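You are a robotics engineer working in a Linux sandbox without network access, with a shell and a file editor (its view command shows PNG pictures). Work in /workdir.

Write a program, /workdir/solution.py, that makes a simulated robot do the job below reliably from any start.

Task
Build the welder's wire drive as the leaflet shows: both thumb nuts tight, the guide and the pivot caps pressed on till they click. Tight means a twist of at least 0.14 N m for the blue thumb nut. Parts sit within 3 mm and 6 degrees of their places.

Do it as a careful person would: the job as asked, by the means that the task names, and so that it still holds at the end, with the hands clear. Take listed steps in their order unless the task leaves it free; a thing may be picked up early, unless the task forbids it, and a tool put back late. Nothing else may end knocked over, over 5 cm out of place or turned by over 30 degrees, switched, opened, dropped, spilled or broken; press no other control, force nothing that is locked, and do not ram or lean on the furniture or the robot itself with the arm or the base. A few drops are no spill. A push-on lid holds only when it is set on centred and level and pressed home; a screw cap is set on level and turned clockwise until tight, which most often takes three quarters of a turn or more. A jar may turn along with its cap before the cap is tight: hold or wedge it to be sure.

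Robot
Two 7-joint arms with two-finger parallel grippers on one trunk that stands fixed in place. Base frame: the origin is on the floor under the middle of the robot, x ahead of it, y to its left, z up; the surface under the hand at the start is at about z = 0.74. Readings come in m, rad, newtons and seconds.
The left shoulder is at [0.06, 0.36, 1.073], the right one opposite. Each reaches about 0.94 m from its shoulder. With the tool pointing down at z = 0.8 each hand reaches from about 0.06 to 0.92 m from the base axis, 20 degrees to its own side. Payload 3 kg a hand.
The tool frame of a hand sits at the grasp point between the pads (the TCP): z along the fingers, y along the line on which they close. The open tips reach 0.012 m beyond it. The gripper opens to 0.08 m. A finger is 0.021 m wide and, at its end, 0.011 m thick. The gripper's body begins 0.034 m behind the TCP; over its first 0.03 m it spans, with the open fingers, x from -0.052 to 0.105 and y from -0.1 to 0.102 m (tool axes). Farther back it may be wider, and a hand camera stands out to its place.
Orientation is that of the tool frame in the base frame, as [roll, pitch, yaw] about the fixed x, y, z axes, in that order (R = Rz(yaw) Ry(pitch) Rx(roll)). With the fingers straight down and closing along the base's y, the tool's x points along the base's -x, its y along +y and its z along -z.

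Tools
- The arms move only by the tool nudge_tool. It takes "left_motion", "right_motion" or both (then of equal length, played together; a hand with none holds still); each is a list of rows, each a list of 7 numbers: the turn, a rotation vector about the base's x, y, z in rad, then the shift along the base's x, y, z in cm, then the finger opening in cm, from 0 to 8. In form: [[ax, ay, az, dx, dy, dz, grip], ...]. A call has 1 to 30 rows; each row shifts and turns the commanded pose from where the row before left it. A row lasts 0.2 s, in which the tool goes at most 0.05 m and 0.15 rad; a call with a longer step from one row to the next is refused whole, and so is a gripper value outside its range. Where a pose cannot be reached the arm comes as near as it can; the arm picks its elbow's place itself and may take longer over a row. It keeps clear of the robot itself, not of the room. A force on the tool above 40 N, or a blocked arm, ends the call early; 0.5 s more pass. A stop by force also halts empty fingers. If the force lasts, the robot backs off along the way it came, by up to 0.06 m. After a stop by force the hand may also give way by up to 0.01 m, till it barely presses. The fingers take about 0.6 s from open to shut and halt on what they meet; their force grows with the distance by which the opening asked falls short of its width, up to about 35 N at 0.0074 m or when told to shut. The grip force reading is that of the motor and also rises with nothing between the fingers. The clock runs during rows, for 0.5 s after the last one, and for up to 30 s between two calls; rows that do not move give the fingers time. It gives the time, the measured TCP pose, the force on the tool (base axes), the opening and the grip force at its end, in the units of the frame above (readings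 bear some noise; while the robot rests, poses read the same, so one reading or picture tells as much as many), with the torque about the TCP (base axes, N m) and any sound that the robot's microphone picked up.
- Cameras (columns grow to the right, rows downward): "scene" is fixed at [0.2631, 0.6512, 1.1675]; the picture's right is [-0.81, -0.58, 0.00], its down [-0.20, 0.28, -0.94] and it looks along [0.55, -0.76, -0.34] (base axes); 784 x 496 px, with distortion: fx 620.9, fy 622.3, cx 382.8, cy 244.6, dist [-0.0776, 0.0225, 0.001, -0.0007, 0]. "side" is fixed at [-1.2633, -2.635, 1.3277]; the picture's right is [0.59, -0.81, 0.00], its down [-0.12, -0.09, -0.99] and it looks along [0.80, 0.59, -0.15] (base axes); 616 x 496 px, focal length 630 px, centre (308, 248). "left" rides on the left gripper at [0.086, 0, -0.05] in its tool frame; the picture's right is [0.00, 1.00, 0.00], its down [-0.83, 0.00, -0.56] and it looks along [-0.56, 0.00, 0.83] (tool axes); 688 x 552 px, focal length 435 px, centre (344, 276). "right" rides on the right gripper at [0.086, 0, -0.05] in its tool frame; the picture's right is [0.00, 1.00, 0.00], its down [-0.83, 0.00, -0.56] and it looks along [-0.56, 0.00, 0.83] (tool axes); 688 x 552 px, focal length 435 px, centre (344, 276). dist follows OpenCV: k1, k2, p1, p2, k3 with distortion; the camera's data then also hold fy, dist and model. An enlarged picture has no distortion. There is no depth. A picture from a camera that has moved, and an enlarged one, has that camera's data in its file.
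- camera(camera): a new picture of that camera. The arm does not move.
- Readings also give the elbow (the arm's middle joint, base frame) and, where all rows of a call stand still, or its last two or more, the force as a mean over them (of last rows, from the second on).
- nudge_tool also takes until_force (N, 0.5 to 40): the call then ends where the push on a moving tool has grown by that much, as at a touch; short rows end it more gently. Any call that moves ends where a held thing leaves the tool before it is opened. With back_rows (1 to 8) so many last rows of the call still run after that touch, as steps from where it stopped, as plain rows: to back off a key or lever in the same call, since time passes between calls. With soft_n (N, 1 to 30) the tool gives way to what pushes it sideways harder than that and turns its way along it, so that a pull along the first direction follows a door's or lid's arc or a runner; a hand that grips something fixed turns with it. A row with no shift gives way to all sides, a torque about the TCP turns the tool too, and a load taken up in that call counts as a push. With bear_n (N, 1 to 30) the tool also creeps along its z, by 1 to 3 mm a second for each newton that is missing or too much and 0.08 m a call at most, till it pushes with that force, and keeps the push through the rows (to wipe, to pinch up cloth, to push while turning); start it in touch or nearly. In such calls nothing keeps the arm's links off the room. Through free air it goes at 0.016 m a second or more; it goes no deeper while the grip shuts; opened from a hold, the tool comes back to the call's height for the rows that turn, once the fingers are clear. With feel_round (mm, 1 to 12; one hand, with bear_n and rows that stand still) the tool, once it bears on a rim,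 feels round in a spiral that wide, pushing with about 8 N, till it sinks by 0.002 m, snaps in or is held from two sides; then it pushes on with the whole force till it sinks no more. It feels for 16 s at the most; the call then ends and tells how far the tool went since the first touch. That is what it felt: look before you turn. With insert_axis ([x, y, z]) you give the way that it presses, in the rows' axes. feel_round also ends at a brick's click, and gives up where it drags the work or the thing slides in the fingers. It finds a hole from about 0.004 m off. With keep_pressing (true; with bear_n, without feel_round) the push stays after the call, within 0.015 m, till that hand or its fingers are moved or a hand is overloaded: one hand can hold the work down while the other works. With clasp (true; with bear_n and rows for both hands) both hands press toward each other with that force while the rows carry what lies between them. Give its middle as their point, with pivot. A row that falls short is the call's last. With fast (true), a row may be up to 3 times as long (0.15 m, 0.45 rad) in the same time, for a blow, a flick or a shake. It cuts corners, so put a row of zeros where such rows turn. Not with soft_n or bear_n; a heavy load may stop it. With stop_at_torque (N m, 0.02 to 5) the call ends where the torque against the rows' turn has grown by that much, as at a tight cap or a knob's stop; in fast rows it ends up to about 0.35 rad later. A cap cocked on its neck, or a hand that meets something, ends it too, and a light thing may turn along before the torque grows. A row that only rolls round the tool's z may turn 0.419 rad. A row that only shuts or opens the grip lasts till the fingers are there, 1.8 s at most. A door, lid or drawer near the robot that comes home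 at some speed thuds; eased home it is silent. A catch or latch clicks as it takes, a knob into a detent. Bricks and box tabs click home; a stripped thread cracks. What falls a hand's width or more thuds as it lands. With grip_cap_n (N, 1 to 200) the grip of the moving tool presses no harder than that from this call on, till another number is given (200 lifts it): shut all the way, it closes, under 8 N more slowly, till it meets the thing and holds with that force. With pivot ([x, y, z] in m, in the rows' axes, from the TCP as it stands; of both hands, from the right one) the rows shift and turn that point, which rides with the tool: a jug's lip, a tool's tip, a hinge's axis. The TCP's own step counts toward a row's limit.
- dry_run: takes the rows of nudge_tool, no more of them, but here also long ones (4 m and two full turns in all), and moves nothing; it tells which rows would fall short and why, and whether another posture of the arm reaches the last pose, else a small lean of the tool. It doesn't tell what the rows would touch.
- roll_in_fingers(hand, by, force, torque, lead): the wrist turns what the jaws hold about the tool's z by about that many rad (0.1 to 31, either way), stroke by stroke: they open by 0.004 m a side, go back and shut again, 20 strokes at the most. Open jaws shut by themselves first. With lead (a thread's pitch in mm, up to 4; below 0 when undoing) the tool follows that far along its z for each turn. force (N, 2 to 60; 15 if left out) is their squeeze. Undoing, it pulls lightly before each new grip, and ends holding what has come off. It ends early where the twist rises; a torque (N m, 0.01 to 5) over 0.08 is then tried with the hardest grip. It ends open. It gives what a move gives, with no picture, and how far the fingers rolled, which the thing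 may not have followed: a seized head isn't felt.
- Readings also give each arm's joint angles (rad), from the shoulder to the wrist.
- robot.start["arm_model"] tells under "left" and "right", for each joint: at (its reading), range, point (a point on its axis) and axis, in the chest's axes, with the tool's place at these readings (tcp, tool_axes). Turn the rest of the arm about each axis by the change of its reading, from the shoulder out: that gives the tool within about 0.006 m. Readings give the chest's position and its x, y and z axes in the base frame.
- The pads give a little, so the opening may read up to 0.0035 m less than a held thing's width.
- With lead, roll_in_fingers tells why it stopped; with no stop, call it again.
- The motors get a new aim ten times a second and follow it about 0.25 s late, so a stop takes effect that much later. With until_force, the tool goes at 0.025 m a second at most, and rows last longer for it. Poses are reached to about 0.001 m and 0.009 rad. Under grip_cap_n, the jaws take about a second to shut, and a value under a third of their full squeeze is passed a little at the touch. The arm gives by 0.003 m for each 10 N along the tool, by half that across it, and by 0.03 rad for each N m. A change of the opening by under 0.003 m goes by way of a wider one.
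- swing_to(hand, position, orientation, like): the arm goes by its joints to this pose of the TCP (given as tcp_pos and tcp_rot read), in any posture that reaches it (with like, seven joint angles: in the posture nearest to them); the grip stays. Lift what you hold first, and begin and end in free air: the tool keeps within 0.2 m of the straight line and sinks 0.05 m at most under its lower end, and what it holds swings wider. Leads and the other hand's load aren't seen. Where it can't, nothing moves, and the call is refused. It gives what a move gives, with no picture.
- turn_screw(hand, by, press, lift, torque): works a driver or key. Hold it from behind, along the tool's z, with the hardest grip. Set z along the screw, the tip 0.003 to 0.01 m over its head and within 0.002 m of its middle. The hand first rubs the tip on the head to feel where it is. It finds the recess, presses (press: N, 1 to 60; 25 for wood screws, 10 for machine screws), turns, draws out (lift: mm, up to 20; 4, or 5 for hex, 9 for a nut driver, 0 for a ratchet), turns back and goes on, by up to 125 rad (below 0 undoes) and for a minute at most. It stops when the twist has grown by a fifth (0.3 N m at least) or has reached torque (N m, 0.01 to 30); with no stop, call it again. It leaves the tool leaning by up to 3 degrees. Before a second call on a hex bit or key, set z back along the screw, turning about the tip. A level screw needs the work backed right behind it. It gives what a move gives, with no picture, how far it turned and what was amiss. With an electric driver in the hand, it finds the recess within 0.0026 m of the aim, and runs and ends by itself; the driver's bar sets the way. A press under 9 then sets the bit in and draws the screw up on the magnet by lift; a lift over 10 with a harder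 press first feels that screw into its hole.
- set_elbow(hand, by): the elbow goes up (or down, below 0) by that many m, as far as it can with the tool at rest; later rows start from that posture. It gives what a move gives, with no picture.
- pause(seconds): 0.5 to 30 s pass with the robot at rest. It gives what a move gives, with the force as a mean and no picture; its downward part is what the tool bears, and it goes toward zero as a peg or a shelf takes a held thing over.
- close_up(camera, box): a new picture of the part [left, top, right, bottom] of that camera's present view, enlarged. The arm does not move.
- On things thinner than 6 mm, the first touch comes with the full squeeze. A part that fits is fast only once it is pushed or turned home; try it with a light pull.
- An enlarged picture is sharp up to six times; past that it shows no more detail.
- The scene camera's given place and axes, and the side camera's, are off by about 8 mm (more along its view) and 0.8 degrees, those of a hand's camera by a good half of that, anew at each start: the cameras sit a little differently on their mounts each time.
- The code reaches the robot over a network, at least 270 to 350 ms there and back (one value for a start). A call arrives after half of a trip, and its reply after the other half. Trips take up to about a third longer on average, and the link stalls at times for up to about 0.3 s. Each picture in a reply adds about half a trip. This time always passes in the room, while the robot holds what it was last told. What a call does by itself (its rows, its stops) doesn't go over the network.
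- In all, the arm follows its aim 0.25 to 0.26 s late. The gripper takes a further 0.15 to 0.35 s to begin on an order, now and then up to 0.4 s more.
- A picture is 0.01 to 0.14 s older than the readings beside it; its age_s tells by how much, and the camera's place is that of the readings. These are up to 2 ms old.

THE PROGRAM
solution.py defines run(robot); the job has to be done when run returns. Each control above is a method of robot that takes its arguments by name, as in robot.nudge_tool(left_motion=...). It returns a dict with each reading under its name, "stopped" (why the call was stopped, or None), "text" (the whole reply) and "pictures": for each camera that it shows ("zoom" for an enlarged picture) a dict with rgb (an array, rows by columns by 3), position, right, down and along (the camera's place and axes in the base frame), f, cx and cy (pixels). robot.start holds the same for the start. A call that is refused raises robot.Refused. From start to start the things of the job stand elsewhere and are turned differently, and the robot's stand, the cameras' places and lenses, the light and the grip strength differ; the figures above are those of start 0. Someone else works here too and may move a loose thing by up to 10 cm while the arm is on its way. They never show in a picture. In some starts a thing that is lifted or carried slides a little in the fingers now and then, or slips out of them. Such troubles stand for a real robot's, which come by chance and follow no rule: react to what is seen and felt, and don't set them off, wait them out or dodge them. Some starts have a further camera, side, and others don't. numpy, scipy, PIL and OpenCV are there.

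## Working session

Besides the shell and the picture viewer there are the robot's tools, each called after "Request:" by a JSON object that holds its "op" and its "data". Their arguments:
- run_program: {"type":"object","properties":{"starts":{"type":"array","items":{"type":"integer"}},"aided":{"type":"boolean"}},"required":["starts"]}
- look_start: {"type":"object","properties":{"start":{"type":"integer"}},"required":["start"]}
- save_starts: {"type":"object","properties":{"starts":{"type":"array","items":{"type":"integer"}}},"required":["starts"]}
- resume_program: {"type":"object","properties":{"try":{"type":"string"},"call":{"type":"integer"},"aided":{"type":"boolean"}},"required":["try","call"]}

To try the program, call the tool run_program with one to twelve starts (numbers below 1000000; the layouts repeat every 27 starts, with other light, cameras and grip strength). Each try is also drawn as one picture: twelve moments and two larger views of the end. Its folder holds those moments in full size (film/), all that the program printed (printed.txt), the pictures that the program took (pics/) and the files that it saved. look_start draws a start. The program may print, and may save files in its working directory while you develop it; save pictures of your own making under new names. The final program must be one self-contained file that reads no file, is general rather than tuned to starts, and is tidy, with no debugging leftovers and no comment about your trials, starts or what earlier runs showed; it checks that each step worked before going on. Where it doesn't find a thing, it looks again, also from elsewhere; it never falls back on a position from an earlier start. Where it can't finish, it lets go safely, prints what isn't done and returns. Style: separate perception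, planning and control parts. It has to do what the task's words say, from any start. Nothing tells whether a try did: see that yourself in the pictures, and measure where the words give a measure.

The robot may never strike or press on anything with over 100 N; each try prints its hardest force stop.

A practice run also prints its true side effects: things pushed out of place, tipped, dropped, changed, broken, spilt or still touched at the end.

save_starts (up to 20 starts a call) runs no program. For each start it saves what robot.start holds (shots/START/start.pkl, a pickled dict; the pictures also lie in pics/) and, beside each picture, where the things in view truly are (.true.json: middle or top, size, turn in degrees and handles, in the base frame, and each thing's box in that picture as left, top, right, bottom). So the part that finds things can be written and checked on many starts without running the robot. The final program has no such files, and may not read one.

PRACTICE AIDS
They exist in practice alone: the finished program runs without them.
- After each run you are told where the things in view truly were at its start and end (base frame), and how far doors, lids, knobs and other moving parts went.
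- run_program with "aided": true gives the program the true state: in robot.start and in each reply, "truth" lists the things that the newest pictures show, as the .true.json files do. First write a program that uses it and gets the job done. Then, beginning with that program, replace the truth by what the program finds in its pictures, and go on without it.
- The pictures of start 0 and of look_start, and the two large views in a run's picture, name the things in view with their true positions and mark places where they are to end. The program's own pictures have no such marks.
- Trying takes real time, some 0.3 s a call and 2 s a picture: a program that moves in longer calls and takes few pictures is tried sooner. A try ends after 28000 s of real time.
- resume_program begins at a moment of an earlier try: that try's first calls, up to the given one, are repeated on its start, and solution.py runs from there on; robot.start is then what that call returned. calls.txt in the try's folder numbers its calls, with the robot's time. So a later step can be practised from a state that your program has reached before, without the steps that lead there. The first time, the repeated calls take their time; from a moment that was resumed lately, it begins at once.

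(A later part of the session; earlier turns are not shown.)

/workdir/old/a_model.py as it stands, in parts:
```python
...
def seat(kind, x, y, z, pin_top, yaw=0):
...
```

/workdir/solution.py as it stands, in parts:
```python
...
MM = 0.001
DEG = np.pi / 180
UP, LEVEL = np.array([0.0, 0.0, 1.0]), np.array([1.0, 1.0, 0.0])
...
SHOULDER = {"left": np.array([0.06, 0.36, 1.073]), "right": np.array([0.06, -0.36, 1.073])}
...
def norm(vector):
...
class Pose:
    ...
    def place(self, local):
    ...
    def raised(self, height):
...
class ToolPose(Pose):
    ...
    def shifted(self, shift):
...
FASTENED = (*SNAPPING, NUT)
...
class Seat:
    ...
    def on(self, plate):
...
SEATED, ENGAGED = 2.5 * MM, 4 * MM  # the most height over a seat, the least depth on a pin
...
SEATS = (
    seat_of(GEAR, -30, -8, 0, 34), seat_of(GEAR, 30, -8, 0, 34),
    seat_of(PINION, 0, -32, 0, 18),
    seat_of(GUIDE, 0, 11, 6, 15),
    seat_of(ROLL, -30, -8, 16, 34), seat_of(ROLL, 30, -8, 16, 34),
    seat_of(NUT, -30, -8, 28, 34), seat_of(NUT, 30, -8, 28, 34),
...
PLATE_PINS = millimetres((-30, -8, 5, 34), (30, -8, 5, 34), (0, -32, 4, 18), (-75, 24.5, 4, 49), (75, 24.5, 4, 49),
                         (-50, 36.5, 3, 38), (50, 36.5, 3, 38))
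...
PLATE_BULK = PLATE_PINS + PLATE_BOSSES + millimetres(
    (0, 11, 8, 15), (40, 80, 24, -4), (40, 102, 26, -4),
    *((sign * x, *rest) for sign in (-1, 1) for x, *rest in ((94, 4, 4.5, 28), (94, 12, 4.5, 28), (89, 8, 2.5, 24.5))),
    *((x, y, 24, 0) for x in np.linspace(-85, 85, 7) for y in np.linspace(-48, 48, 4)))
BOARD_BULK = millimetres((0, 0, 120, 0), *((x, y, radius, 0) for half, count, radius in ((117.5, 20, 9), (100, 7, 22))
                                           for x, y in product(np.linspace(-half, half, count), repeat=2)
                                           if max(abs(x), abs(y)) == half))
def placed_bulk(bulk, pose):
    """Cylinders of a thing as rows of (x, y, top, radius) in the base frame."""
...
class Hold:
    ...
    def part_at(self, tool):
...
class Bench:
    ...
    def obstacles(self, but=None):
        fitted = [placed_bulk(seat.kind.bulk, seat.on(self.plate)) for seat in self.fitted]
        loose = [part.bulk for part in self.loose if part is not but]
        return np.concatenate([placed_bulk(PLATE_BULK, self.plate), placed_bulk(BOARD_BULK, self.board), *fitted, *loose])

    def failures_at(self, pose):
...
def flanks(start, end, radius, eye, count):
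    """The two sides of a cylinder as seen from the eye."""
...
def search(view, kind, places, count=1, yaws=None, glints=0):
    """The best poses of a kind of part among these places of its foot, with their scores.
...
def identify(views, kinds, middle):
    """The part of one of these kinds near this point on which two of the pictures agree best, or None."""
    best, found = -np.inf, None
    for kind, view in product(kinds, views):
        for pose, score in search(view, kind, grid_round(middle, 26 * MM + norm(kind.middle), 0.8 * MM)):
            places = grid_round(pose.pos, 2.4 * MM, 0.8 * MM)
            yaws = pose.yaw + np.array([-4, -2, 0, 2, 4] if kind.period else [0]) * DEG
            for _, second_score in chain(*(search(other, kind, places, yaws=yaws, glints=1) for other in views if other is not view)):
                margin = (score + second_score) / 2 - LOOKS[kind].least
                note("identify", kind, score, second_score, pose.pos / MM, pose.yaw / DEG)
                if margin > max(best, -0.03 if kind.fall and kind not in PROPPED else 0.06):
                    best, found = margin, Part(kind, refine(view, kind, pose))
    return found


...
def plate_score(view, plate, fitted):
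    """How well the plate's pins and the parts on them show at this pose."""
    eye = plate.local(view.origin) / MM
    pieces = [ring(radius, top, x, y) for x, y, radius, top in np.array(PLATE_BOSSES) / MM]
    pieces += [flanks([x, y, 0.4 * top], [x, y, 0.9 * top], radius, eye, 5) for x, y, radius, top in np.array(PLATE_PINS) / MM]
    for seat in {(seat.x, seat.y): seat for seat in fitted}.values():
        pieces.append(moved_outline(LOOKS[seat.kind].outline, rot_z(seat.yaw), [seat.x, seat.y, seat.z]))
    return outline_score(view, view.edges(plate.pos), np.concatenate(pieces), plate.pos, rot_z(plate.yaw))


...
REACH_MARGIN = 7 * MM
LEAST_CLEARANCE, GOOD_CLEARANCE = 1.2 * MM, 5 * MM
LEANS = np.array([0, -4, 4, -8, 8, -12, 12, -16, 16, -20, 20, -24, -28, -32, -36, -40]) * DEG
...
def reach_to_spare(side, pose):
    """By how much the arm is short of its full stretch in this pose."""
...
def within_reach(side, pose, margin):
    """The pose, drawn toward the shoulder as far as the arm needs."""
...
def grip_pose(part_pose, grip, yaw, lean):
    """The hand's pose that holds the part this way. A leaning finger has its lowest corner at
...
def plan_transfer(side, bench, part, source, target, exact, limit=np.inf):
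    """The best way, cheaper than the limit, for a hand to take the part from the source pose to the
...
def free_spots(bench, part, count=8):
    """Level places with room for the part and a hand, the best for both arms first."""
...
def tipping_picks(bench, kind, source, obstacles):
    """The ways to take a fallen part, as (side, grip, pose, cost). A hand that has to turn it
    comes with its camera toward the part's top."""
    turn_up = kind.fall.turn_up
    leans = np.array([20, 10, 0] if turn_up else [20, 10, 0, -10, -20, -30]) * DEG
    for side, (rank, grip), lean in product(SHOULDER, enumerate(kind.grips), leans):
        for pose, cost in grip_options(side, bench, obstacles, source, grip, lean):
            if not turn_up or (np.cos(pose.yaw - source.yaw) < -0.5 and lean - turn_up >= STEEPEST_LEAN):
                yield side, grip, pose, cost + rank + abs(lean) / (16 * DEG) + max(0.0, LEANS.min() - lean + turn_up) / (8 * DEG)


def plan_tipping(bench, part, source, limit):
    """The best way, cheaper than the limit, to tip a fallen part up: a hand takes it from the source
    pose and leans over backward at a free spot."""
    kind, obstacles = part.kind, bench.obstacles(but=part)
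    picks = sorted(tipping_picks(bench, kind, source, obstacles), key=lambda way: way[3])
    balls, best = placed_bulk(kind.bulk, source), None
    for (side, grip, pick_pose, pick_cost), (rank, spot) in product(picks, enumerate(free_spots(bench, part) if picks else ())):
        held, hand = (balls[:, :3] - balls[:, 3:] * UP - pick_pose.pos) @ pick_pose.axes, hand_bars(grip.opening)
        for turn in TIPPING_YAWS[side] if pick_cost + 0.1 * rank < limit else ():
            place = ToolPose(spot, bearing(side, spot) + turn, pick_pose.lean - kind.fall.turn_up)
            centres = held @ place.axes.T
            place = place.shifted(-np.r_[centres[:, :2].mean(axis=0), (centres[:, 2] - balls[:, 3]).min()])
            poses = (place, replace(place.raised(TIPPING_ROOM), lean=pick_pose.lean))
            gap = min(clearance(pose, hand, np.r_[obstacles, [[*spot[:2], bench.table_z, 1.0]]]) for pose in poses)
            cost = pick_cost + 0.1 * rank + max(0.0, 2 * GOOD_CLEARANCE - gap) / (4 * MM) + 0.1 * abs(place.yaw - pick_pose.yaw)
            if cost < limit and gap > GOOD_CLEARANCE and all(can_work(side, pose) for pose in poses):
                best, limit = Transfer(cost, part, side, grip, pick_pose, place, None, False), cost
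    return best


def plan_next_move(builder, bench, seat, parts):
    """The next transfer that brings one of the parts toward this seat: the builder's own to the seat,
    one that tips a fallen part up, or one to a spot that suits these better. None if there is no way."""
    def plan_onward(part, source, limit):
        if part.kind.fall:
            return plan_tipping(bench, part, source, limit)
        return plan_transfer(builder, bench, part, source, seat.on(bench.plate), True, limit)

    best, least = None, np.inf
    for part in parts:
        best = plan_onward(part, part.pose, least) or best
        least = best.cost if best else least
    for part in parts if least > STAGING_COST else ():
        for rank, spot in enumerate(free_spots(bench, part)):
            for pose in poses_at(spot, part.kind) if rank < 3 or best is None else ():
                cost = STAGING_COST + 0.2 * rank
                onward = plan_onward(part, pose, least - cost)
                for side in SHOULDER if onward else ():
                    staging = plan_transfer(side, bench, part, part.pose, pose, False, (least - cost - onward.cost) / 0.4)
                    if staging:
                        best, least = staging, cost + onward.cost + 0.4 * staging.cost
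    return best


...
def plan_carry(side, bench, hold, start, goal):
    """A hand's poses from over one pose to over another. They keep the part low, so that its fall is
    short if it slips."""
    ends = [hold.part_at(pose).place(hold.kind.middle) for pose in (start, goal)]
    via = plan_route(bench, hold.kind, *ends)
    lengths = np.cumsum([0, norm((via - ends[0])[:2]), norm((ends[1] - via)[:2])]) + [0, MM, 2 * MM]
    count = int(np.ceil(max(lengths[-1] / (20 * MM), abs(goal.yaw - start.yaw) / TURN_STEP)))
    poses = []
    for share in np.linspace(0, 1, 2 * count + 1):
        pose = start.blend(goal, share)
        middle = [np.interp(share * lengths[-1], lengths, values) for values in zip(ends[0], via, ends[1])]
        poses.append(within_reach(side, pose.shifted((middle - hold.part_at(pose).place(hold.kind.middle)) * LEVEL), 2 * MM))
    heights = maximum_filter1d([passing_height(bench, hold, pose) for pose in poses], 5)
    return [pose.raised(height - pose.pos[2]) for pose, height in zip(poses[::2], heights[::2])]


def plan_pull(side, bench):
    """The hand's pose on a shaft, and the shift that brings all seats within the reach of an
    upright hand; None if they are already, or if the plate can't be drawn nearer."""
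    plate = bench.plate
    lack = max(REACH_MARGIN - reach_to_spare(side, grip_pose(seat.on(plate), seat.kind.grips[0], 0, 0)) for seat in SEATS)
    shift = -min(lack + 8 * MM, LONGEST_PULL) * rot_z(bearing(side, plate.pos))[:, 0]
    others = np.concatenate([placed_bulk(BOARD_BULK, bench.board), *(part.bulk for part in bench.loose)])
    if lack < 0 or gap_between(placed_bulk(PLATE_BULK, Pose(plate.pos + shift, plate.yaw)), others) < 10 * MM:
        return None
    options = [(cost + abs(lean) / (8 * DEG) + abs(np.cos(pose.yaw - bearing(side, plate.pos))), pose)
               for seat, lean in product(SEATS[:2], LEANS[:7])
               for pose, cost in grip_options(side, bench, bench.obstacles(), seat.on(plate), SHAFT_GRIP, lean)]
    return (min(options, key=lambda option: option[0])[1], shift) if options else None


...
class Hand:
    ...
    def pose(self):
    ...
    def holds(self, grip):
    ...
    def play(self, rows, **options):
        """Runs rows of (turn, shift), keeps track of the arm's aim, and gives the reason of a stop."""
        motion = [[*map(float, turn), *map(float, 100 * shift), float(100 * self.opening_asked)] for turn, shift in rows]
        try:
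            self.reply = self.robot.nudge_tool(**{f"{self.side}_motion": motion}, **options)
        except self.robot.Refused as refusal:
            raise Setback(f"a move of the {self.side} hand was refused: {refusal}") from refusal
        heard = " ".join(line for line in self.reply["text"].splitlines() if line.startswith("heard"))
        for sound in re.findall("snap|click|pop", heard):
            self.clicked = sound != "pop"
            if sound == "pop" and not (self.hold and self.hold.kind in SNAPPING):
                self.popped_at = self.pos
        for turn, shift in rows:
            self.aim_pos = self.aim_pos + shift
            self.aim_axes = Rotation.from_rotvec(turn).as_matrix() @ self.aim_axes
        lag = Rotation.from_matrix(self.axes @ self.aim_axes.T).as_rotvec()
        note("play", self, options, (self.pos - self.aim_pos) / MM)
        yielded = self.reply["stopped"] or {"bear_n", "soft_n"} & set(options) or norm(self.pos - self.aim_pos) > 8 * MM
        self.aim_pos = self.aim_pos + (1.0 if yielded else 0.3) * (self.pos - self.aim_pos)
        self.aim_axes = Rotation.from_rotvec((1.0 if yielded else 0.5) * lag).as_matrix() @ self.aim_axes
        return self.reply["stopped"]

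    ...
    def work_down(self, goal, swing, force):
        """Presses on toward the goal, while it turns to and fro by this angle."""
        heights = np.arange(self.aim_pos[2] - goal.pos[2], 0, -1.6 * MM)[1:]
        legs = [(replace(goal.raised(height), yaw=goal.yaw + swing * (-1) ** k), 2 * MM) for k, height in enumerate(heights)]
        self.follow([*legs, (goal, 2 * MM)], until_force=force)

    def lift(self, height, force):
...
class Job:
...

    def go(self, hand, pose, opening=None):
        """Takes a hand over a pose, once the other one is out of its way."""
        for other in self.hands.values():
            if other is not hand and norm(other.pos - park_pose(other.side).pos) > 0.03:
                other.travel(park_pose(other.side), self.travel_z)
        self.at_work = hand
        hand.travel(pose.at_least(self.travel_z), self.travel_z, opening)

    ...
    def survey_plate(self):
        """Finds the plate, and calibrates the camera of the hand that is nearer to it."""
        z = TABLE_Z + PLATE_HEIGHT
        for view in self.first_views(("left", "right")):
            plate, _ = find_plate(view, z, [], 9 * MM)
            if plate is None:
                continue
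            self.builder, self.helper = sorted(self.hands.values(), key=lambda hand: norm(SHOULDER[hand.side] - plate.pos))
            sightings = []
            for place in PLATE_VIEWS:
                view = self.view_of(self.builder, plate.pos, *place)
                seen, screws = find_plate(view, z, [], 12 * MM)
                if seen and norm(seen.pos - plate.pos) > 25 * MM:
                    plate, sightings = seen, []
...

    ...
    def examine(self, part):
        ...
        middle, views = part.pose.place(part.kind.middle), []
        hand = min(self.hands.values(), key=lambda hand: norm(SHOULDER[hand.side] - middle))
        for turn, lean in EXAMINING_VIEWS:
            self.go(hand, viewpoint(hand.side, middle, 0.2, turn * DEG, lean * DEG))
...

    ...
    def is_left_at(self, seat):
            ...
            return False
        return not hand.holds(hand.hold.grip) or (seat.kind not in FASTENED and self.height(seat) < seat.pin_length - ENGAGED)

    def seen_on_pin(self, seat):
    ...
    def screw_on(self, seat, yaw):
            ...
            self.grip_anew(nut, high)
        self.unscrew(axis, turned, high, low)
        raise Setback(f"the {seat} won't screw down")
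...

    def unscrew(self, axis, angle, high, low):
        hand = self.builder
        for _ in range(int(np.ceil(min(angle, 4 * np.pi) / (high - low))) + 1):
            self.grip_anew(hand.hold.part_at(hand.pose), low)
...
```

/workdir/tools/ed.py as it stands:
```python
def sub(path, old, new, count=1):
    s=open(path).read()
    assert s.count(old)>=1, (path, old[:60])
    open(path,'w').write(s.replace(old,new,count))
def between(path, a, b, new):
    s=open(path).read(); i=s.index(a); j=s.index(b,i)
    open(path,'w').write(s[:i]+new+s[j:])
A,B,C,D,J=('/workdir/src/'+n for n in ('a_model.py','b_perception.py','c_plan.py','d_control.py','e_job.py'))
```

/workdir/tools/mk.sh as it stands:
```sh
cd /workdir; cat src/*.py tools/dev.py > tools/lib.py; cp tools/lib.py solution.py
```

```bash
cd /workdir && python3 - <<'E'
import sys; sys.path.insert(0,'tools')
from ed import *
sub(A,'''        return np.concatenate([placed_bulk(PLATE_BULK, self.plate), placed_bulk(BOARD_BULK, self.board), *fitted, *loose])
''','''        bases = [placed_bulk(PLATE_BULK, self.plate), placed_bulk(BOARD_BULK, self.board)]
        return np.concatenate(bases + fitted + loose)
''')
sub(B,'''            for _, second_score in chain(*(search(other, kind, places, yaws=yaws, glints=1) for other in views if other is not view)):
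''','''            others = [search(other, kind, places, yaws=yaws, glints=1) for other in views if other is not view]
            for _, second_score in chain(*others):
''')
sub(B,'''    pieces += [flanks([x, y, 0.4 * top], [x, y, 0.9 * top], radius, eye, 5) for x, y, radius, top in np.array(PLATE_PINS) / MM]
''','''    pieces += [flanks([x, y, 0.4 * top], [x, y, 0.9 * top], radius, eye, 5)
               for x, y, radius, top in np.array(PLATE_PINS) / MM]
''')
sub(C,'''                yield side, grip, pose, cost + rank + abs(lean) / (16 * DEG) + max(0.0, LEANS.min() - lean + turn_up) / (8 * DEG)
''','''                too_steep = max(0.0, LEANS.min() - lean + turn_up)
                yield side, grip, pose, cost + rank + abs(lean) / (16 * DEG) + too_steep / (8 * DEG)
''')
sub(C,'''    balls, best = placed_bulk(kind.bulk, source), None
    for (side, grip, pick_pose, pick_cost), (rank, spot) in product(picks, enumerate(free_spots(bench, part) if picks else ())):
''','''    balls, spots, best = placed_bulk(kind.bulk, source), free_spots(bench, part) if picks else [], None
    for (side, grip, pick_pose, pick_cost), (rank, spot) in product(picks, enumerate(spots)):
''')
sub(C,'''            cost = pick_cost + 0.1 * rank + max(0.0, 2 * GOOD_CLEARANCE - gap) / (4 * MM) + 0.1 * abs(place.yaw - pick_pose.yaw)
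''','''            cost = pick_cost + 0.1 * rank + 0.1 * abs(place.yaw - pick_pose.yaw)
            cost += max(0.0, 2 * GOOD_CLEARANCE - gap) / (4 * MM)
''')
sub(C,'''                    staging = plan_transfer(side, bench, part, part.pose, pose, False, (least - cost - onward.cost) / 0.4)
                    if staging:
''','''                    limit = (least - cost - onward.cost) / 0.4
                    if staging := plan_transfer(side, bench, part, part.pose, pose, False, limit):
''')
sub(C,'''        poses.append(within_reach(side, pose.shifted((middle - hold.part_at(pose).place(hold.kind.middle)) * LEVEL), 2 * MM))
''','''        onto_route = (middle - hold.part_at(pose).place(hold.kind.middle)) * LEVEL
        poses.append(within_reach(side, pose.shifted(onto_route), 2 * MM))
''')
sub(C,'''    lack = max(REACH_MARGIN - reach_to_spare(side, grip_pose(seat.on(plate), seat.kind.grips[0], 0, 0)) for seat in SEATS)
''','''    upright = [grip_pose(seat.on(plate), seat.kind.grips[0], 0, 0) for seat in SEATS]
    lack = REACH_MARGIN - min(reach_to_spare(side, pose) for pose in upright)
''')
sub(D,'''        motion = [[*map(float, turn), *map(float, 100 * shift), float(100 * self.opening_asked)] for turn, shift in rows]
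''','''        motion = [np.r_[turn, 100 * shift, 100 * self.opening_asked].tolist() for turn, shift in rows]
''')
sub(D,'''        legs = [(replace(goal.raised(height), yaw=goal.yaw + swing * (-1) ** k), 2 * MM) for k, height in enumerate(heights)]
''','''        legs = [(replace(goal.raised(height), yaw=goal.yaw + swing * (-1) ** k), 2 * MM)
                for k, height in enumerate(heights)]
''')
sub(J,'''    def go(self, hand, pose, opening=None):
''','''    def hands_nearest(self, point):
        return sorted(self.hands.values(), key=lambda hand: norm(SHOULDER[hand.side] - point))

    def go(self, hand, pose, opening=None):
''')
sub(J,'''sorted(self.hands.values(), key=lambda hand: norm(SHOULDER[hand.side] - plate.pos))''','''self.hands_nearest(plate.pos)''')
sub(J,'''        hand = min(self.hands.values(), key=lambda hand: norm(SHOULDER[hand.side] - middle))
''','''        hand = self.hands_nearest(middle)[0]
''')
sub(J,'''        return not hand.holds(hand.hold.grip) or (seat.kind not in FASTENED and self.height(seat) < seat.pin_length - ENGAGED)
''','''        stuck = seat.kind not in FASTENED and self.height(seat) < seat.pin_length - ENGAGED
        return stuck or not hand.holds(hand.hold.grip)
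''')
sub(J,'self.unscrew(axis, turned, high, low)','self.unscrew(turned, high, low)')
sub(J,'''    def unscrew(self, axis, angle, high, low):
        hand = self.builder
''','''    def unscrew(self, angle, high, low):
        """Turns a nut that has jammed back off its stud."""
        hand = self.builder
''')
E
python3 tools/final.py; sh tools/mk.sh; python3 -c "import ast;ast.parse(open('/workdir/solution.py').read())"; cd /workdir; head -30 tools/plansim.py; time NO_NOTES=1 python3 tools/plansim.py 20 21 23 2>&1 | tail -20 | cut -c1-200
```

```text
unused anywhere: ['run']
1917 lines; over 120 columns: []
import os,sys,time; os.environ['NO_NOTES']='1'; sys.path.insert(0,'tools')
from lib import *
from lay import things
for s in map(int,sys.argv[1:]):
    b=true_bench(things(s)); out=[]; t=time.time()
    for seat in SEATS:
        o=fmt(seat.kind)
        for _ in range(3):
            plan=plan_next_move("left",b,seat,[p for p in b.loose if p.kind is seat.kind])
            if plan is None: o+=' NONE'; part=[p for p in b.loose if p.kind is seat.kind][0]; break
            part=plan.part; g=plan.grip
            extra=plan.cost-abs(plan.pick.lean)/8/DEG-2*(g is not seat.kind.grips[0])-abs(g.askew)/15/DEG
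            o+=f" {plan.side[0]}{plan.pick.lean/DEG:.0f}"+(f"w{g.width/MM:.0f}" if g is not seat.kind.grips[0] else '')+(f"a{g.askew/DEG:.0f}" if g.askew else '')+'!'*int(extra>1.5)+'T'*int(plan.target.pos[2]<0.75)
            if plan.to_seat: break
            part.pose=plan.target
        if seat.kind is NUT and plan: h,l=turning_range('left',seat.on(b.plate),plan.grip,plan.pick.lean,b.obstacles()); o+=f'({(h-l)/DEG:.0f})'
        b.loose.remove(part); b.fitted.append(seat); out.append(o)
    print(s,f'{time.time()-t:.0f}s',', '.join(out),flush=True)
20 2s gear l0, gear l12, pinion l0, guide r8 l0, roll r0 l0, roll r0 l0, nut r0 l0(295), nut r0 l0(295), arm r12 l0, arm r20w63 l8, cap r0 l0, cap r0 l4
21 2s gear l0, gear l0, pinion l0, guide r0 l0, roll r0 l0, roll r0 l0, nut l0(295), nut r0 l0(295), arm l0, arm r16w63 l0, cap l0, cap r8 l0
23 2s gear l0, gear l0, pinion l0, guide r0 l0, roll l0, roll l0, nut l0(295), nut l0(295), arm r8! l0, arm l16w63 l0, cap l0, cap l12
real	0m6.305s
user	0m6.213s
sys	0m0.103s
```

Request:
{"op": "run_program", "data": {"starts": [317,318,319,320,321,322,323,324,325,326,327,328]}}

```text
start 317: the program ran to its end; ended at 1018 s after 452 calls; force stops 0; side effects: none; picture: runs/028_start317/film.png
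truly, at the start (base frame, m): drive plate middle [0.786, 0.226, 0.787], turned -26.0 degrees; brass pinion middle [0.662, -0.142, 0.77], turned -111.0 degrees; black roll gear middle [0.679, -0.059, 0.768], turned -89.0 degrees; silver feed roll middle [0.666, -0.233, 0.766], turned 157.0 degrees; red pressure arm middle [0.856, -0.066, 0.773], turned -89.0 degrees; black roll gear middle [0.756, -0.087, 0.768], turned 81.0 degrees; silver feed roll middle [0.772, -0.253, 0.766], turned 6.0 degrees; red pressure arm middle [0.85, -0.206, 0.773], turned 180.0 degrees; blue thumb nut middle [0.727, -0.236, 0.77], turned -87.0 degrees; yellow pivot cap middle [0.719, -0.189, 0.767], turned -91.0 degrees; blue thumb nut middle [0.793, -0.148, 0.77], turned -89.0 degrees; yellow pivot cap middle [0.835, -0.258, 0.767], turned 108.0 degrees; white wire guide middle [0.817, -0.086, 0.774], turned 71.0 degrees; drive parts board middle [0.765, -0.143, 0.75], turned -89.0 degrees
truly, at the end (base frame, m): drive plate middle [0.769, 0.23, 0.787], turned -28.0 degrees; brass pinion middle [0.741, 0.176, 0.796], turned -111.0 degrees; black roll gear middle [0.726, 0.211, 0.794], turned -90.0 degrees; silver feed roll middle [0.726, 0.211, 0.808], turned 157.0 degrees; red pressure arm middle [0.813, 0.203, 0.815], turned 150.0 degrees; black roll gear middle [0.779, 0.183, 0.794], turned 77.0 degrees; silver feed roll middle [0.779, 0.183, 0.808], turned 6.0 degrees; red pressure arm middle [0.722, 0.249, 0.815], turned -28.0 degrees; blue thumb nut middle [0.726, 0.211, 0.824], turned -152.0 degrees; yellow pivot cap middle [0.701, 0.261, 0.833], turned -88.0 degrees; blue thumb nut middle [0.779, 0.183, 0.824], turned -169.0 degrees; yellow pivot cap middle [0.834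, 0.191, 0.833], turned 107.0 degrees; white wire guide middle [0.761, 0.214, 0.806], turned -28.0 degrees

start 318: the program ran to its end; ended at 791 s after 370 calls; force stops 0; side effects: none; picture: runs/028_start318/film.png
truly, at the start (base frame, m): drive plate middle [0.719, 0.283, 0.787], turned 1.0 degrees; brass pinion middle [0.657, -0.131, 0.77], turned 4.0 degrees; black roll gear middle [0.623, -0.022, 0.768], turned -66.0 degrees; silver feed roll middle [0.689, -0.184, 0.766], turned -66.0 degrees; red pressure arm middle [0.789, 0.041, 0.773], turned -66.0 degrees; black roll gear middle [0.7, -0.029, 0.768], turned 30.0 degrees; silver feed roll middle [0.732, -0.137, 0.766], turned 152.0 degrees; red pressure arm middle [0.837, -0.043, 0.773], turned -83.0 degrees; blue thumb nut middle [0.71, -0.082, 0.77], turned -66.0 degrees; yellow pivot cap middle [0.688, 0.026, 0.767], turned 31.0 degrees; blue thumb nut middle [0.763, -0.059, 0.77], turned -66.0 degrees; yellow pivot cap middle [0.83, -0.113, 0.767], turned 175.0 degrees; white wire guide middle [0.773, -0.109, 0.774], turned 116.0 degrees; drive parts board middle [0.735, -0.066, 0.75], turned -66.0 degrees
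truly, at the end (base frame, m): drive plate middle [0.719, 0.282, 0.787], turned 1.0 degrees; brass pinion middle [0.72, 0.222, 0.796], turned 0.0 degrees; black roll gear middle [0.69, 0.245, 0.794], turned -56.0 degrees; silver feed roll middle [0.749, 0.246, 0.808], turned -66.0 degrees; red pressure arm middle [0.668, 0.278, 0.815], turned 3.0 degrees; black roll gear middle [0.75, 0.246, 0.794], turned 61.0 degrees; silver feed roll middle [0.69, 0.245, 0.808], turned 154.0 degrees; red pressure arm middle [0.77, 0.278, 0.815], turned -178.0 degrees; blue thumb nut middle [0.69, 0.245, 0.824], turned -147.0 degrees; yellow pivot cap middle [0.644, 0.276, 0.833], turned 31.0 degrees; blue thumb nut middle [0.75, 0.246, 0.824], turned -143.0 degrees; yellow pivot cap middle [0.794, 0.279, 0.833], turned 173.0 degrees; white wire guide middle [0.719, 0.264, 0.806], turned 180.0 degrees

start 319: the program ran to its end; ended at 952 s after 410 calls; force stops 0; side effects: none; picture: runs/028_start319/film.png
truly, at the start (base frame, m): drive plate middle [0.841, 0.235, 0.787], turned -79.0 degrees; brass pinion middle [0.653, -0.094, 0.77], turned 110.0 degrees; black roll gear middle [0.669, 0.011, 0.768], turned -91.0 degrees; silver feed roll middle [0.652, -0.159, 0.766], turned -145.0 degrees; red pressure arm middle [0.846, -0.001, 0.773], turned -91.0 degrees; black roll gear middle [0.749, 0.01, 0.768], turned -91.0 degrees; silver feed roll middle [0.746, -0.182, 0.766], turned -71.0 degrees; red pressure arm middle [0.844, -0.111, 0.773], turned -91.0 degrees; blue thumb nut middle [0.718, -0.106, 0.77], turned -25.0 degrees; yellow pivot cap middle [0.828, -0.184, 0.767], turned -144.0 degrees; blue thumb nut middle [0.781, -0.081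, 0.77], turned -91.0 degrees; yellow pivot cap middle [0.794, -0.176, 0.767], turned -91.0 degrees; white wire guide middle [0.719, -0.041, 0.774], turned 38.0 degrees; drive parts board middle [0.753, -0.075, 0.75], turned -91.0 degrees
truly, at the end (base frame, m): drive plate middle [0.823, 0.245, 0.787], turned -72.0 degrees; brass pinion middle [0.765, 0.226, 0.796], turned 102.0 degrees; black roll gear middle [0.778, 0.262, 0.794], turned -78.0 degrees; silver feed roll middle [0.778, 0.262, 0.808], turned -145.0 degrees; red pressure arm middle [0.834, 0.195, 0.815], turned 108.0 degrees; black roll gear middle [0.797, 0.205, 0.794], turned -43.0 degrees; silver feed roll middle [0.797, 0.205, 0.808], turned -86.0 degrees; red pressure arm middle [0.802, 0.292, 0.815], turned -71.0 degrees; blue thumb nut middle [0.778, 0.262, 0.824], turned -28.0 degrees; yellow pivot cap middle [0.842, 0.173, 0.833], turned -142.0 degrees; blue thumb nut middle [0.797, 0.205, 0.824], turned 164.0 degrees; yellow pivot cap middle [0.794, 0.315, 0.833], turned -90.0 degrees; white wire guide middle [0.805, 0.239, 0.806], turned 108.0 degrees

start 320: the program ran to its end; ended at 771 s after 351 calls; force stops 0; side effects: none; picture: runs/028_start320/film.png
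truly, at the start (base frame, m): drive plate middle [0.664, 0.273, 0.787], turned -180.0 degrees; brass pinion middle [0.627, -0.028, 0.77], turned -97.0 degrees; black roll gear middle [0.692, -0.046, 0.768], turned -91.0 degrees; silver feed roll middle [0.644, 0.07, 0.766], turned -175.0 degrees; red pressure arm middle [0.837, 0.05, 0.773], turned -99.0 degrees; black roll gear middle [0.707, 0.018, 0.768], turned 85.0 degrees; silver feed roll middle [0.651, -0.122, 0.766], turned 23.0 degrees; red pressure arm middle [0.805, -0.078, 0.773], turned -97.0 degrees; blue thumb nut middle [0.792, 0.068, 0.77], turned 21.0 degrees; yellow pivot cap middle [0.753, -0.09, 0.767], turned -97.0 degrees; blue thumb nut middle [0.745, -0.042, 0.77], turned -97.0 degrees; yellow pivot cap middle [0.756, 0.016, 0.767], turned 51.0 degrees; white wire guide middle [0.797, -0.154, 0.774], turned -172.0 degrees; drive parts board middle [0.717, -0.034, 0.75], turned -97.0 degrees
truly, at the end (base frame, m): drive plate middle [0.664, 0.273, 0.787], turned -180.0 degrees; brass pinion middle [0.664, 0.335, 0.796], turned -108.0 degrees; black roll gear middle [0.694, 0.31, 0.794], turned -96.0 degrees; silver feed roll middle [0.634, 0.311, 0.808], turned -174.0 degrees; red pressure arm middle [0.613, 0.279, 0.815], turned 1.0 degrees; black roll gear middle [0.633, 0.31, 0.794], turned 87.0 degrees; silver feed roll middle [0.694, 0.311, 0.808], turned 15.0 degrees; red pressure arm middle [0.715, 0.278, 0.815], turned -178.0 degrees; blue thumb nut middle [0.634, 0.31, 0.824], turned -111.0 degrees; yellow pivot cap middle [0.589, 0.278, 0.833], turned -96.0 degrees; blue thumb nut middle [0.694, 0.311, 0.824], turned -164.0 degrees; yellow pivot cap middle [0.739, 0.278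, 0.833], turned 50.0 degrees; white wire guide middle [0.664, 0.292, 0.806], turned -180.0 degrees

start 321: the program ran to its end; ended at 848 s after 378 calls; force stops 0; side effects: none; picture: runs/028_start321/film.png
truly, at the start (base frame, m): drive plate middle [0.684, 0.312, 0.787], turned -116.0 degrees; brass pinion middle [0.625, -0.097, 0.77], turned -81.0 degrees; black roll gear middle [0.6, -0.014, 0.768], turned 76.0 degrees; silver feed roll middle [0.638, -0.181, 0.766], turned -81.0 degrees; red pressure arm middle [0.793, 0.011, 0.773], turned -81.0 degrees; black roll gear middle [0.696, 0.005, 0.768], turned -81.0 degrees; silver feed roll middle [0.708, -0.171, 0.766], turned -81.0 degrees; red pressure arm middle [0.81, -0.098, 0.773], turned -81.0 degrees; blue thumb nut middle [0.685, -0.088, 0.77], turned -81.0 degrees; yellow pivot cap middle [0.819, -0.17, 0.767], turned -54.0 degrees; blue thumb nut middle [0.742, -0.079, 0.77], turned -81.0 degrees; yellow pivot cap middle [0.77, -0.171, 0.767], turned -81.0 degrees; white wire guide middle [0.753, -0.027, 0.774], turned -81.0 degrees; drive parts board middle [0.714, -0.079, 0.75], turned -81.0 degrees
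truly, at the end (base frame, m): drive plate middle [0.683, 0.313, 0.787], turned -116.0 degrees; brass pinion middle [0.628, 0.339, 0.796], turned -80.0 degrees; black roll gear middle [0.663, 0.356, 0.794], turned 77.0 degrees; silver feed roll middle [0.663, 0.356, 0.808], turned -80.0 degrees; red pressure arm middle [0.701, 0.361, 0.815], turned -116.0 degrees; black roll gear middle [0.637, 0.302, 0.794], turned -81.0 degrees; silver feed roll middle [0.637, 0.302, 0.808], turned -81.0 degrees; red pressure arm middle [0.658, 0.269, 0.815], turned 62.0 degrees; blue thumb nut middle [0.663, 0.356, 0.824], turned -143.0 degrees; yellow pivot cap middle [0.647, 0.247, 0.833], turned -34.0 degrees; blue thumb nut middle [0.637, 0.302, 0.824], turned -161.0 degrees; yellow pivot cap middle [0.711, 0.383, 0.833], turned -79.0 degrees; white wire guide middle [0.667, 0.321, 0.806], turned -116.0 degrees

start 322: the program ran to its end; ended at 878 s after 397 calls; force stops 0; side effects: none; picture: runs/028_start322/film.png
truly, at the start (base frame, m): drive plate middle [0.76, 0.223, 0.787], turned 35.0 degrees; brass pinion middle [0.658, -0.059, 0.77], turned 6.0 degrees; black roll gear middle [0.68, 0.002, 0.768], turned -90.0 degrees; silver feed roll middle [0.674, -0.173, 0.766], turned -90.0 degrees; red pressure arm middle [0.857, -0.008, 0.773], turned -90.0 degrees; black roll gear middle [0.76, 0.002, 0.768], turned -90.0 degrees; silver feed roll middle [0.744, -0.173, 0.766], turned -90.0 degrees; red pressure arm middle [0.856, -0.118, 0.773], turned -90.0 degrees; blue thumb nut middle [0.735, -0.088, 0.77], turned -90.0 degrees; yellow pivot cap middle [0.811, -0.18, 0.767], turned 2.0 degrees; blue thumb nut middle [0.793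, -0.089, 0.77], turned -90.0 degrees; yellow pivot cap middle [0.817, 0.028, 0.767], turned 116.0 degrees; white wire guide middle [0.77, -0.13, 0.774], turned -39.0 degrees; drive parts board middle [0.765, -0.083, 0.75], turned -90.0 degrees
truly, at the end (base frame, m): drive plate middle [0.76, 0.223, 0.787], turned 35.0 degrees; brass pinion middle [0.795, 0.173, 0.796], turned 11.0 degrees; black roll gear middle [0.806, 0.21, 0.794], turned -87.0 degrees; silver feed roll middle [0.806, 0.21, 0.808], turned -90.0 degrees; red pressure arm middle [0.804, 0.248, 0.815], turned -146.0 degrees; black roll gear middle [0.756, 0.175, 0.794], turned -89.0 degrees; silver feed roll middle [0.757, 0.175, 0.808], turned -89.0 degrees; red pressure arm middle [0.721, 0.19, 0.815], turned 36.0 degrees; blue thumb nut middle [0.756, 0.175, 0.824], turned -174.0 degrees; yellow pivot cap middle [0.824, 0.262, 0.833], turned 3.0 degrees; blue thumb nut middle [0.806, 0.21, 0.824], turned 167.0 degrees; yellow pivot cap middle [0.701, 0.176, 0.833], turned 116.0 degrees; white wire guide middle [0.77, 0.208, 0.806], turned 35.0 degrees

start 323: the program ran to its end; ended at 973 s after 421 calls; force stops 0; side effects: none; picture: runs/028_start323/film.png
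truly, at the start (base frame, m): drive plate middle [0.819, 0.223, 0.787], turned 20.0 degrees; brass pinion middle [0.654, -0.084, 0.77], turned 83.0 degrees; black roll gear middle [0.696, 0.016, 0.768], turned -109.0 degrees; silver feed roll middle [0.636, -0.158, 0.766], turned 15.0 degrees; red pressure arm middle [0.86, -0.051, 0.773], turned -109.0 degrees; black roll gear middle [0.771, -0.01, 0.768], turned -109.0 degrees; silver feed roll middle [0.733, -0.147, 0.766], turned -103.0 degrees; red pressure arm middle [0.823, -0.155, 0.773], turned -109.0 degrees; blue thumb nut middle [0.734, -0.086, 0.77], turned -13.0 degrees; yellow pivot cap middle [0.681, -0.036, 0.767], turned 152.0 degrees; blue thumb nut middle [0.773, -0.106, 0.77], turned -109.0 degrees; yellow pivot cap middle [0.754, -0.2, 0.767], turned -109.0 degrees; white wire guide middle [0.807, -0.065, 0.774], turned -109.0 degrees; drive parts board middle [0.748, -0.092, 0.75], turned -109.0 degrees
truly, at the end (base frame, m): drive plate middle [0.794, 0.227, 0.787], turned 11.0 degrees; brass pinion middle [0.805, 0.167, 0.796], turned 81.0 degrees; black roll gear middle [0.771, 0.184, 0.794], turned -131.0 degrees; silver feed roll middle [0.772, 0.185, 0.808], turned 15.0 degrees; red pressure arm middle [0.845, 0.232, 0.815], turned -170.0 degrees; black roll gear middle [0.83, 0.196, 0.794], turned -111.0 degrees; silver feed roll middle [0.83, 0.196, 0.808], turned -103.0 degrees; red pressure arm middle [0.745, 0.213, 0.815], turned 12.0 degrees; blue thumb nut middle [0.771, 0.185, 0.824], turned -5.0 degrees; yellow pivot cap middle [0.721, 0.208, 0.833], turned 153.0 degrees; blue thumb nut middle [0.83, 0.196, 0.824], turned 146.0 degrees; yellow pivot cap middle [0.868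, 0.236, 0.833], turned -105.0 degrees; white wire guide middle [0.797, 0.209, 0.806], turned -170.0 degrees

start 324: the program ran to its end; ended at 999 s after 442 calls; force stops 0; side effects: none; picture: runs/028_start324/film.png
truly, at the start (base frame, m): drive plate middle [0.759, 0.191, 0.787], turned 15.0 degrees; brass pinion middle [0.714, -0.11, 0.77], turned 173.0 degrees; black roll gear middle [0.768, -0.007, 0.768], turned 96.0 degrees; silver feed roll middle [0.69, -0.179, 0.766], turned -110.0 degrees; red pressure arm middle [0.906, -0.103, 0.773], turned 160.0 degrees; black roll gear middle [0.848, -0.035, 0.768], turned 145.0 degrees; silver feed roll middle [0.756, -0.202, 0.766], turned -110.0 degrees; red pressure arm middle [0.88, -0.187, 0.773], turned -110.0 degrees; blue thumb nut middle [0.753, -0.072, 0.77], turned -114.0 degrees; yellow pivot cap middle [0.791, -0.17, 0.767], turned 147.0 degrees; blue thumb nut middle [0.83, -0.138, 0.77], turned -110.0 degrees; yellow pivot cap middle [0.839, -0.235, 0.767], turned -74.0 degrees; white wire guide middle [0.803, -0.088, 0.774], turned 19.0 degrees
truly, at the end (base frame, m): drive plate middle [0.758, 0.191, 0.787], turned 15.0 degrees; brass pinion middle [0.775, 0.133, 0.796], turned 173.0 degrees; black roll gear middle [0.739, 0.148, 0.794], turned 101.0 degrees; silver feed roll middle [0.797, 0.164, 0.808], turned -97.0 degrees; red pressure arm middle [0.809, 0.201, 0.815], turned -166.0 degrees; black roll gear middle [0.797, 0.164, 0.794], turned 137.0 degrees; silver feed roll middle [0.739, 0.148, 0.808], turned -109.0 degrees; red pressure arm middle [0.71, 0.174, 0.815], turned 16.0 degrees; blue thumb nut middle [0.739, 0.148, 0.824], turned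 160.0 degrees; yellow pivot cap middle [0.832, 0.206, 0.833], turned 147.0 degrees; blue thumb nut middle [0.797, 0.164, 0.824], turned 163.0 degrees; white wire guide middle [0.764, 0.174, 0.807], turned 15.0 degrees

start 325: the program ran to its end; ended at 840 s after 384 calls; force stops 0; side effects: none; picture: runs/028_start325/film.png
truly, at the start (base frame, m): drive plate middle [0.646, 0.218, 0.787], turned 90.0 degrees; brass pinion middle [0.628, -0.066, 0.77], turned -90.0 degrees; black roll gear middle [0.619, 0.033, 0.768], turned 163.0 degrees; silver feed roll middle [0.628, -0.151, 0.766], turned -90.0 degrees; red pressure arm middle [0.809, 0.015, 0.773], turned -90.0 degrees; black roll gear middle [0.712, 0.024, 0.768], turned -90.0 degrees; silver feed roll middle [0.698, -0.151, 0.766], turned -90.0 degrees; red pressure arm middle [0.81, -0.095, 0.773], turned -90.0 degrees; blue thumb nut middle [0.702, -0.033, 0.77], turned 115.0 degrees; yellow pivot cap middle [0.673, -0.097, 0.767], turned -15.0 degrees; blue thumb nut middle [0.761, -0.16, 0.77], turned -118.0 degrees; yellow pivot cap middle [0.752, -0.117, 0.767], turned 38.0 degrees; white wire guide middle [0.617, -0.021, 0.774], turned -78.0 degrees; drive parts board middle [0.718, -0.061, 0.75], turned -90.0 degrees
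truly, at the end (base frame, m): drive plate middle [0.645, 0.218, 0.787], turned 90.0 degrees; brass pinion middle [0.706, 0.218, 0.796], turned -93.0 degrees; black roll gear middle [0.682, 0.189, 0.794], turned 163.0 degrees; silver feed roll middle [0.683, 0.188, 0.808], turned -90.0 degrees; red pressure arm middle [0.649, 0.269, 0.815], turned -91.0 degrees; black roll gear middle [0.682, 0.249, 0.794], turned -93.0 degrees; silver feed roll middle [0.682, 0.248, 0.808], turned -90.0 degrees; red pressure arm middle [0.65, 0.167, 0.815], turned 92.0 degrees; blue thumb nut middle [0.683, 0.189, 0.824], turned 22.0 degrees; yellow pivot cap middle [0.651, 0.143, 0.833], turned -18.0 degrees; blue thumb nut middle [0.682, 0.249, 0.824], turned 15.0 degrees; yellow pivot cap middle [0.65, 0.293, 0.833], turned 37.0 degrees; white wire guide middle [0.664, 0.219, 0.806], turned -89.0 degrees
truly, parts that move: brown mailer left front ear turns from 90 (shut) to 0 (open) degrees: -0 at the start, -0 to -0 on the way, -0 at the end; brown mailer front wall turns from 90 (shut) to 0 (open) degrees: 0 at the start, 0 to 0 on the way, 0 at the end; brown mailer right front ear turns from 90 (shut) to 0 (open) degrees: -0 at the start, -0 to -0 on the way, -0 at the end

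start 326: the program ran to its end; ended at 982 s after 441 calls; force stops 0; side effects: none; picture: runs/028_start326/film.png
truly, at the start (base frame, m): drive plate middle [0.749, 0.213, 0.787], turned -36.0 degrees; brass pinion middle [0.631, -0.141, 0.77], turned -110.0 degrees; black roll gear middle [0.667, -0.058, 0.768], turned -110.0 degrees; silver feed roll middle [0.603, -0.221, 0.766], turned -110.0 degrees; red pressure arm middle [0.83, -0.126, 0.773], turned -110.0 degrees; black roll gear middle [0.749, -0.116, 0.768], turned 107.0 degrees; silver feed roll middle [0.671, -0.254, 0.766], turned 138.0 degrees; red pressure arm middle [0.793, -0.23, 0.773], turned -110.0 degrees; blue thumb nut middle [0.688, -0.161, 0.77], turned -110.0 degrees; yellow pivot cap middle [0.74, -0.23, 0.767], turned -110.0 degrees; blue thumb nut middle [0.743, -0.181, 0.77], turned -110.0 degrees; yellow pivot cap middle [0.68, -0.112, 0.767], turned -2.0 degrees; white wire guide middle [0.786, -0.292, 0.774], turned 126.0 degrees; drive parts board middle [0.718, -0.166, 0.75], turned -110.0 degrees
truly, at the end (base frame, m): drive plate middle [0.749, 0.213, 0.787], turned -36.0 degrees; brass pinion middle [0.713, 0.164, 0.796], turned -108.0 degrees; black roll gear middle [0.703, 0.2, 0.794], turned -109.0 degrees; silver feed roll middle [0.703, 0.2, 0.808], turned -109.0 degrees; red pressure arm middle [0.787, 0.18, 0.815], turned 143.0 degrees; black roll gear middle [0.751, 0.165, 0.794], turned 107.0 degrees; silver feed roll middle [0.751, 0.165, 0.808], turned 136.0 degrees; red pressure arm middle [0.705, 0.239, 0.815], turned -35.0 degrees; blue thumb nut middle [0.703, 0.2, 0.824], turned 173.0 degrees; yellow pivot cap middle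 [0.807, 0.165, 0.833], turned -111.0 degrees; blue thumb nut middle [0.751, 0.165, 0.824], turned 176.0 degrees; yellow pivot cap middle [0.685, 0.253, 0.833], turned -3.0 degrees; white wire guide middle [0.738, 0.198, 0.806], turned 144.0 degrees; drive parts board middle [0.718, -0.166, 0.75], turned -110.0 degrees

start 327: the program ran to its end; ended at 876 s after 402 calls; force stops 0; side effects: none; picture: runs/028_start327/film.png
truly, at the start (base frame, m): drive plate middle [0.68, 0.245, 0.787], turned -46.0 degrees; brass pinion middle [0.652, -0.091, 0.77], turned -85.0 degrees; black roll gear middle [0.639, -0.029, 0.768], turned -176.0 degrees; silver feed roll middle [0.659, -0.175, 0.766], turned -85.0 degrees; red pressure arm middle [0.842, 0.025, 0.773], turned 107.0 degrees; black roll gear middle [0.728, 0.007, 0.768], turned -85.0 degrees; silver feed roll middle [0.765, -0.183, 0.766], turned 24.0 degrees; red pressure arm middle [0.839, -0.099, 0.773], turned 108.0 degrees; blue thumb nut middle [0.711, -0.085, 0.77], turned -85.0 degrees; yellow pivot cap middle [0.787, -0.125, 0.767], turned -85.0 degrees; blue thumb nut middle [0.769, -0.08, 0.77], turned -85.0 degrees; yellow pivot cap middle [0.833, -0.176, 0.767], turned 42.0 degrees; white wire guide middle [0.781, 0.04, 0.774], turned -47.0 degrees; drive parts board middle [0.741, -0.077, 0.75], turned -85.0 degrees
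truly, at the end (base frame, m): drive plate middle [0.679, 0.245, 0.787], turned -46.0 degrees; brass pinion middle [0.636, 0.203, 0.796], turned -85.0 degrees; black roll gear middle [0.674, 0.198, 0.794], turned -170.0 degrees; silver feed roll middle [0.632, 0.241, 0.808], turned -87.0 degrees; red pressure arm middle [0.711, 0.205, 0.815], turned 133.0 degrees; black roll gear middle [0.632, 0.241, 0.794], turned -74.0 degrees; silver feed roll middle [0.674, 0.198, 0.808], turned 27.0 degrees; red pressure arm middle [0.64, 0.278, 0.815], turned -47.0 degrees; blue thumb nut middle [0.632, 0.241, 0.824], turned 177.0 degrees; yellow pivot cap middle [0.624, 0.296, 0.833], turned -85.0 degrees; blue thumb nut middle [0.673, 0.198, 0.824], turned -159.0 degrees; yellow pivot cap middle [0.728, 0.188, 0.833], turned 39.0 degrees; white wire guide middle [0.666, 0.232, 0.806], turned -46.0 degrees

start 328: the program ran to its end; ended at 892 s after 402 calls; force stops 0; side effects: none; picture: runs/028_start328/film.png
truly, at the start (base frame, m): drive plate middle [0.688, 0.294, 0.787], turned -170.0 degrees; brass pinion middle [0.673, -0.015, 0.77], turned 150.0 degrees; black roll gear middle [0.686, 0.042, 0.768], turned -104.0 degrees; silver feed roll middle [0.639, -0.127, 0.766], turned -104.0 degrees; red pressure arm middle [0.855, -0.01, 0.773], turned -104.0 degrees; black roll gear middle [0.764, 0.022, 0.768], turned -104.0 degrees; silver feed roll middle [0.759, -0.146, 0.766], turned -8.0 degrees; red pressure arm middle [0.829, -0.116, 0.773], turned -104.0 degrees; blue thumb nut middle [0.718, -0.059, 0.77], turned -104.0 degrees; yellow pivot cap middle [0.823, -0.198, 0.767], turned 172.0 degrees; blue thumb nut middle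 [0.696, -0.095, 0.77], turned -15.0 degrees; yellow pivot cap middle [0.756, -0.031, 0.767], turned 159.0 degrees; white wire guide middle [0.804, -0.029, 0.774], turned -104.0 degrees; drive parts board middle [0.748, -0.061, 0.75], turned -104.0 degrees
truly, at the end (base frame, m): drive plate middle [0.687, 0.294, 0.787], turned -171.0 degrees; brass pinion middle [0.677, 0.354, 0.796], turned 150.0 degrees; black roll gear middle [0.652, 0.326, 0.794], turned -114.0 degrees; silver feed roll middle [0.711, 0.336, 0.808], turned -104.0 degrees; red pressure arm middle [0.637, 0.289, 0.815], turned 7.0 degrees; black roll gear middle [0.711, 0.335, 0.794], turned -121.0 degrees; silver feed roll middle [0.652, 0.325, 0.808], turned -5.0 degrees; red pressure arm middle [0.737, 0.307, 0.815], turned -170.0 degrees; blue thumb nut middle [0.711, 0.335, 0.824], turned -178.0 degrees; yellow pivot cap middle [0.613, 0.286, 0.833], turned 171.0 degrees; blue thumb nut middle [0.652, 0.326, 0.824], turned -82.0 degrees; yellow pivot cap middle [0.761, 0.311, 0.833], turned 161.0 degrees; white wire guide middle [0.684, 0.312, 0.806], turned -170.0 degrees
```

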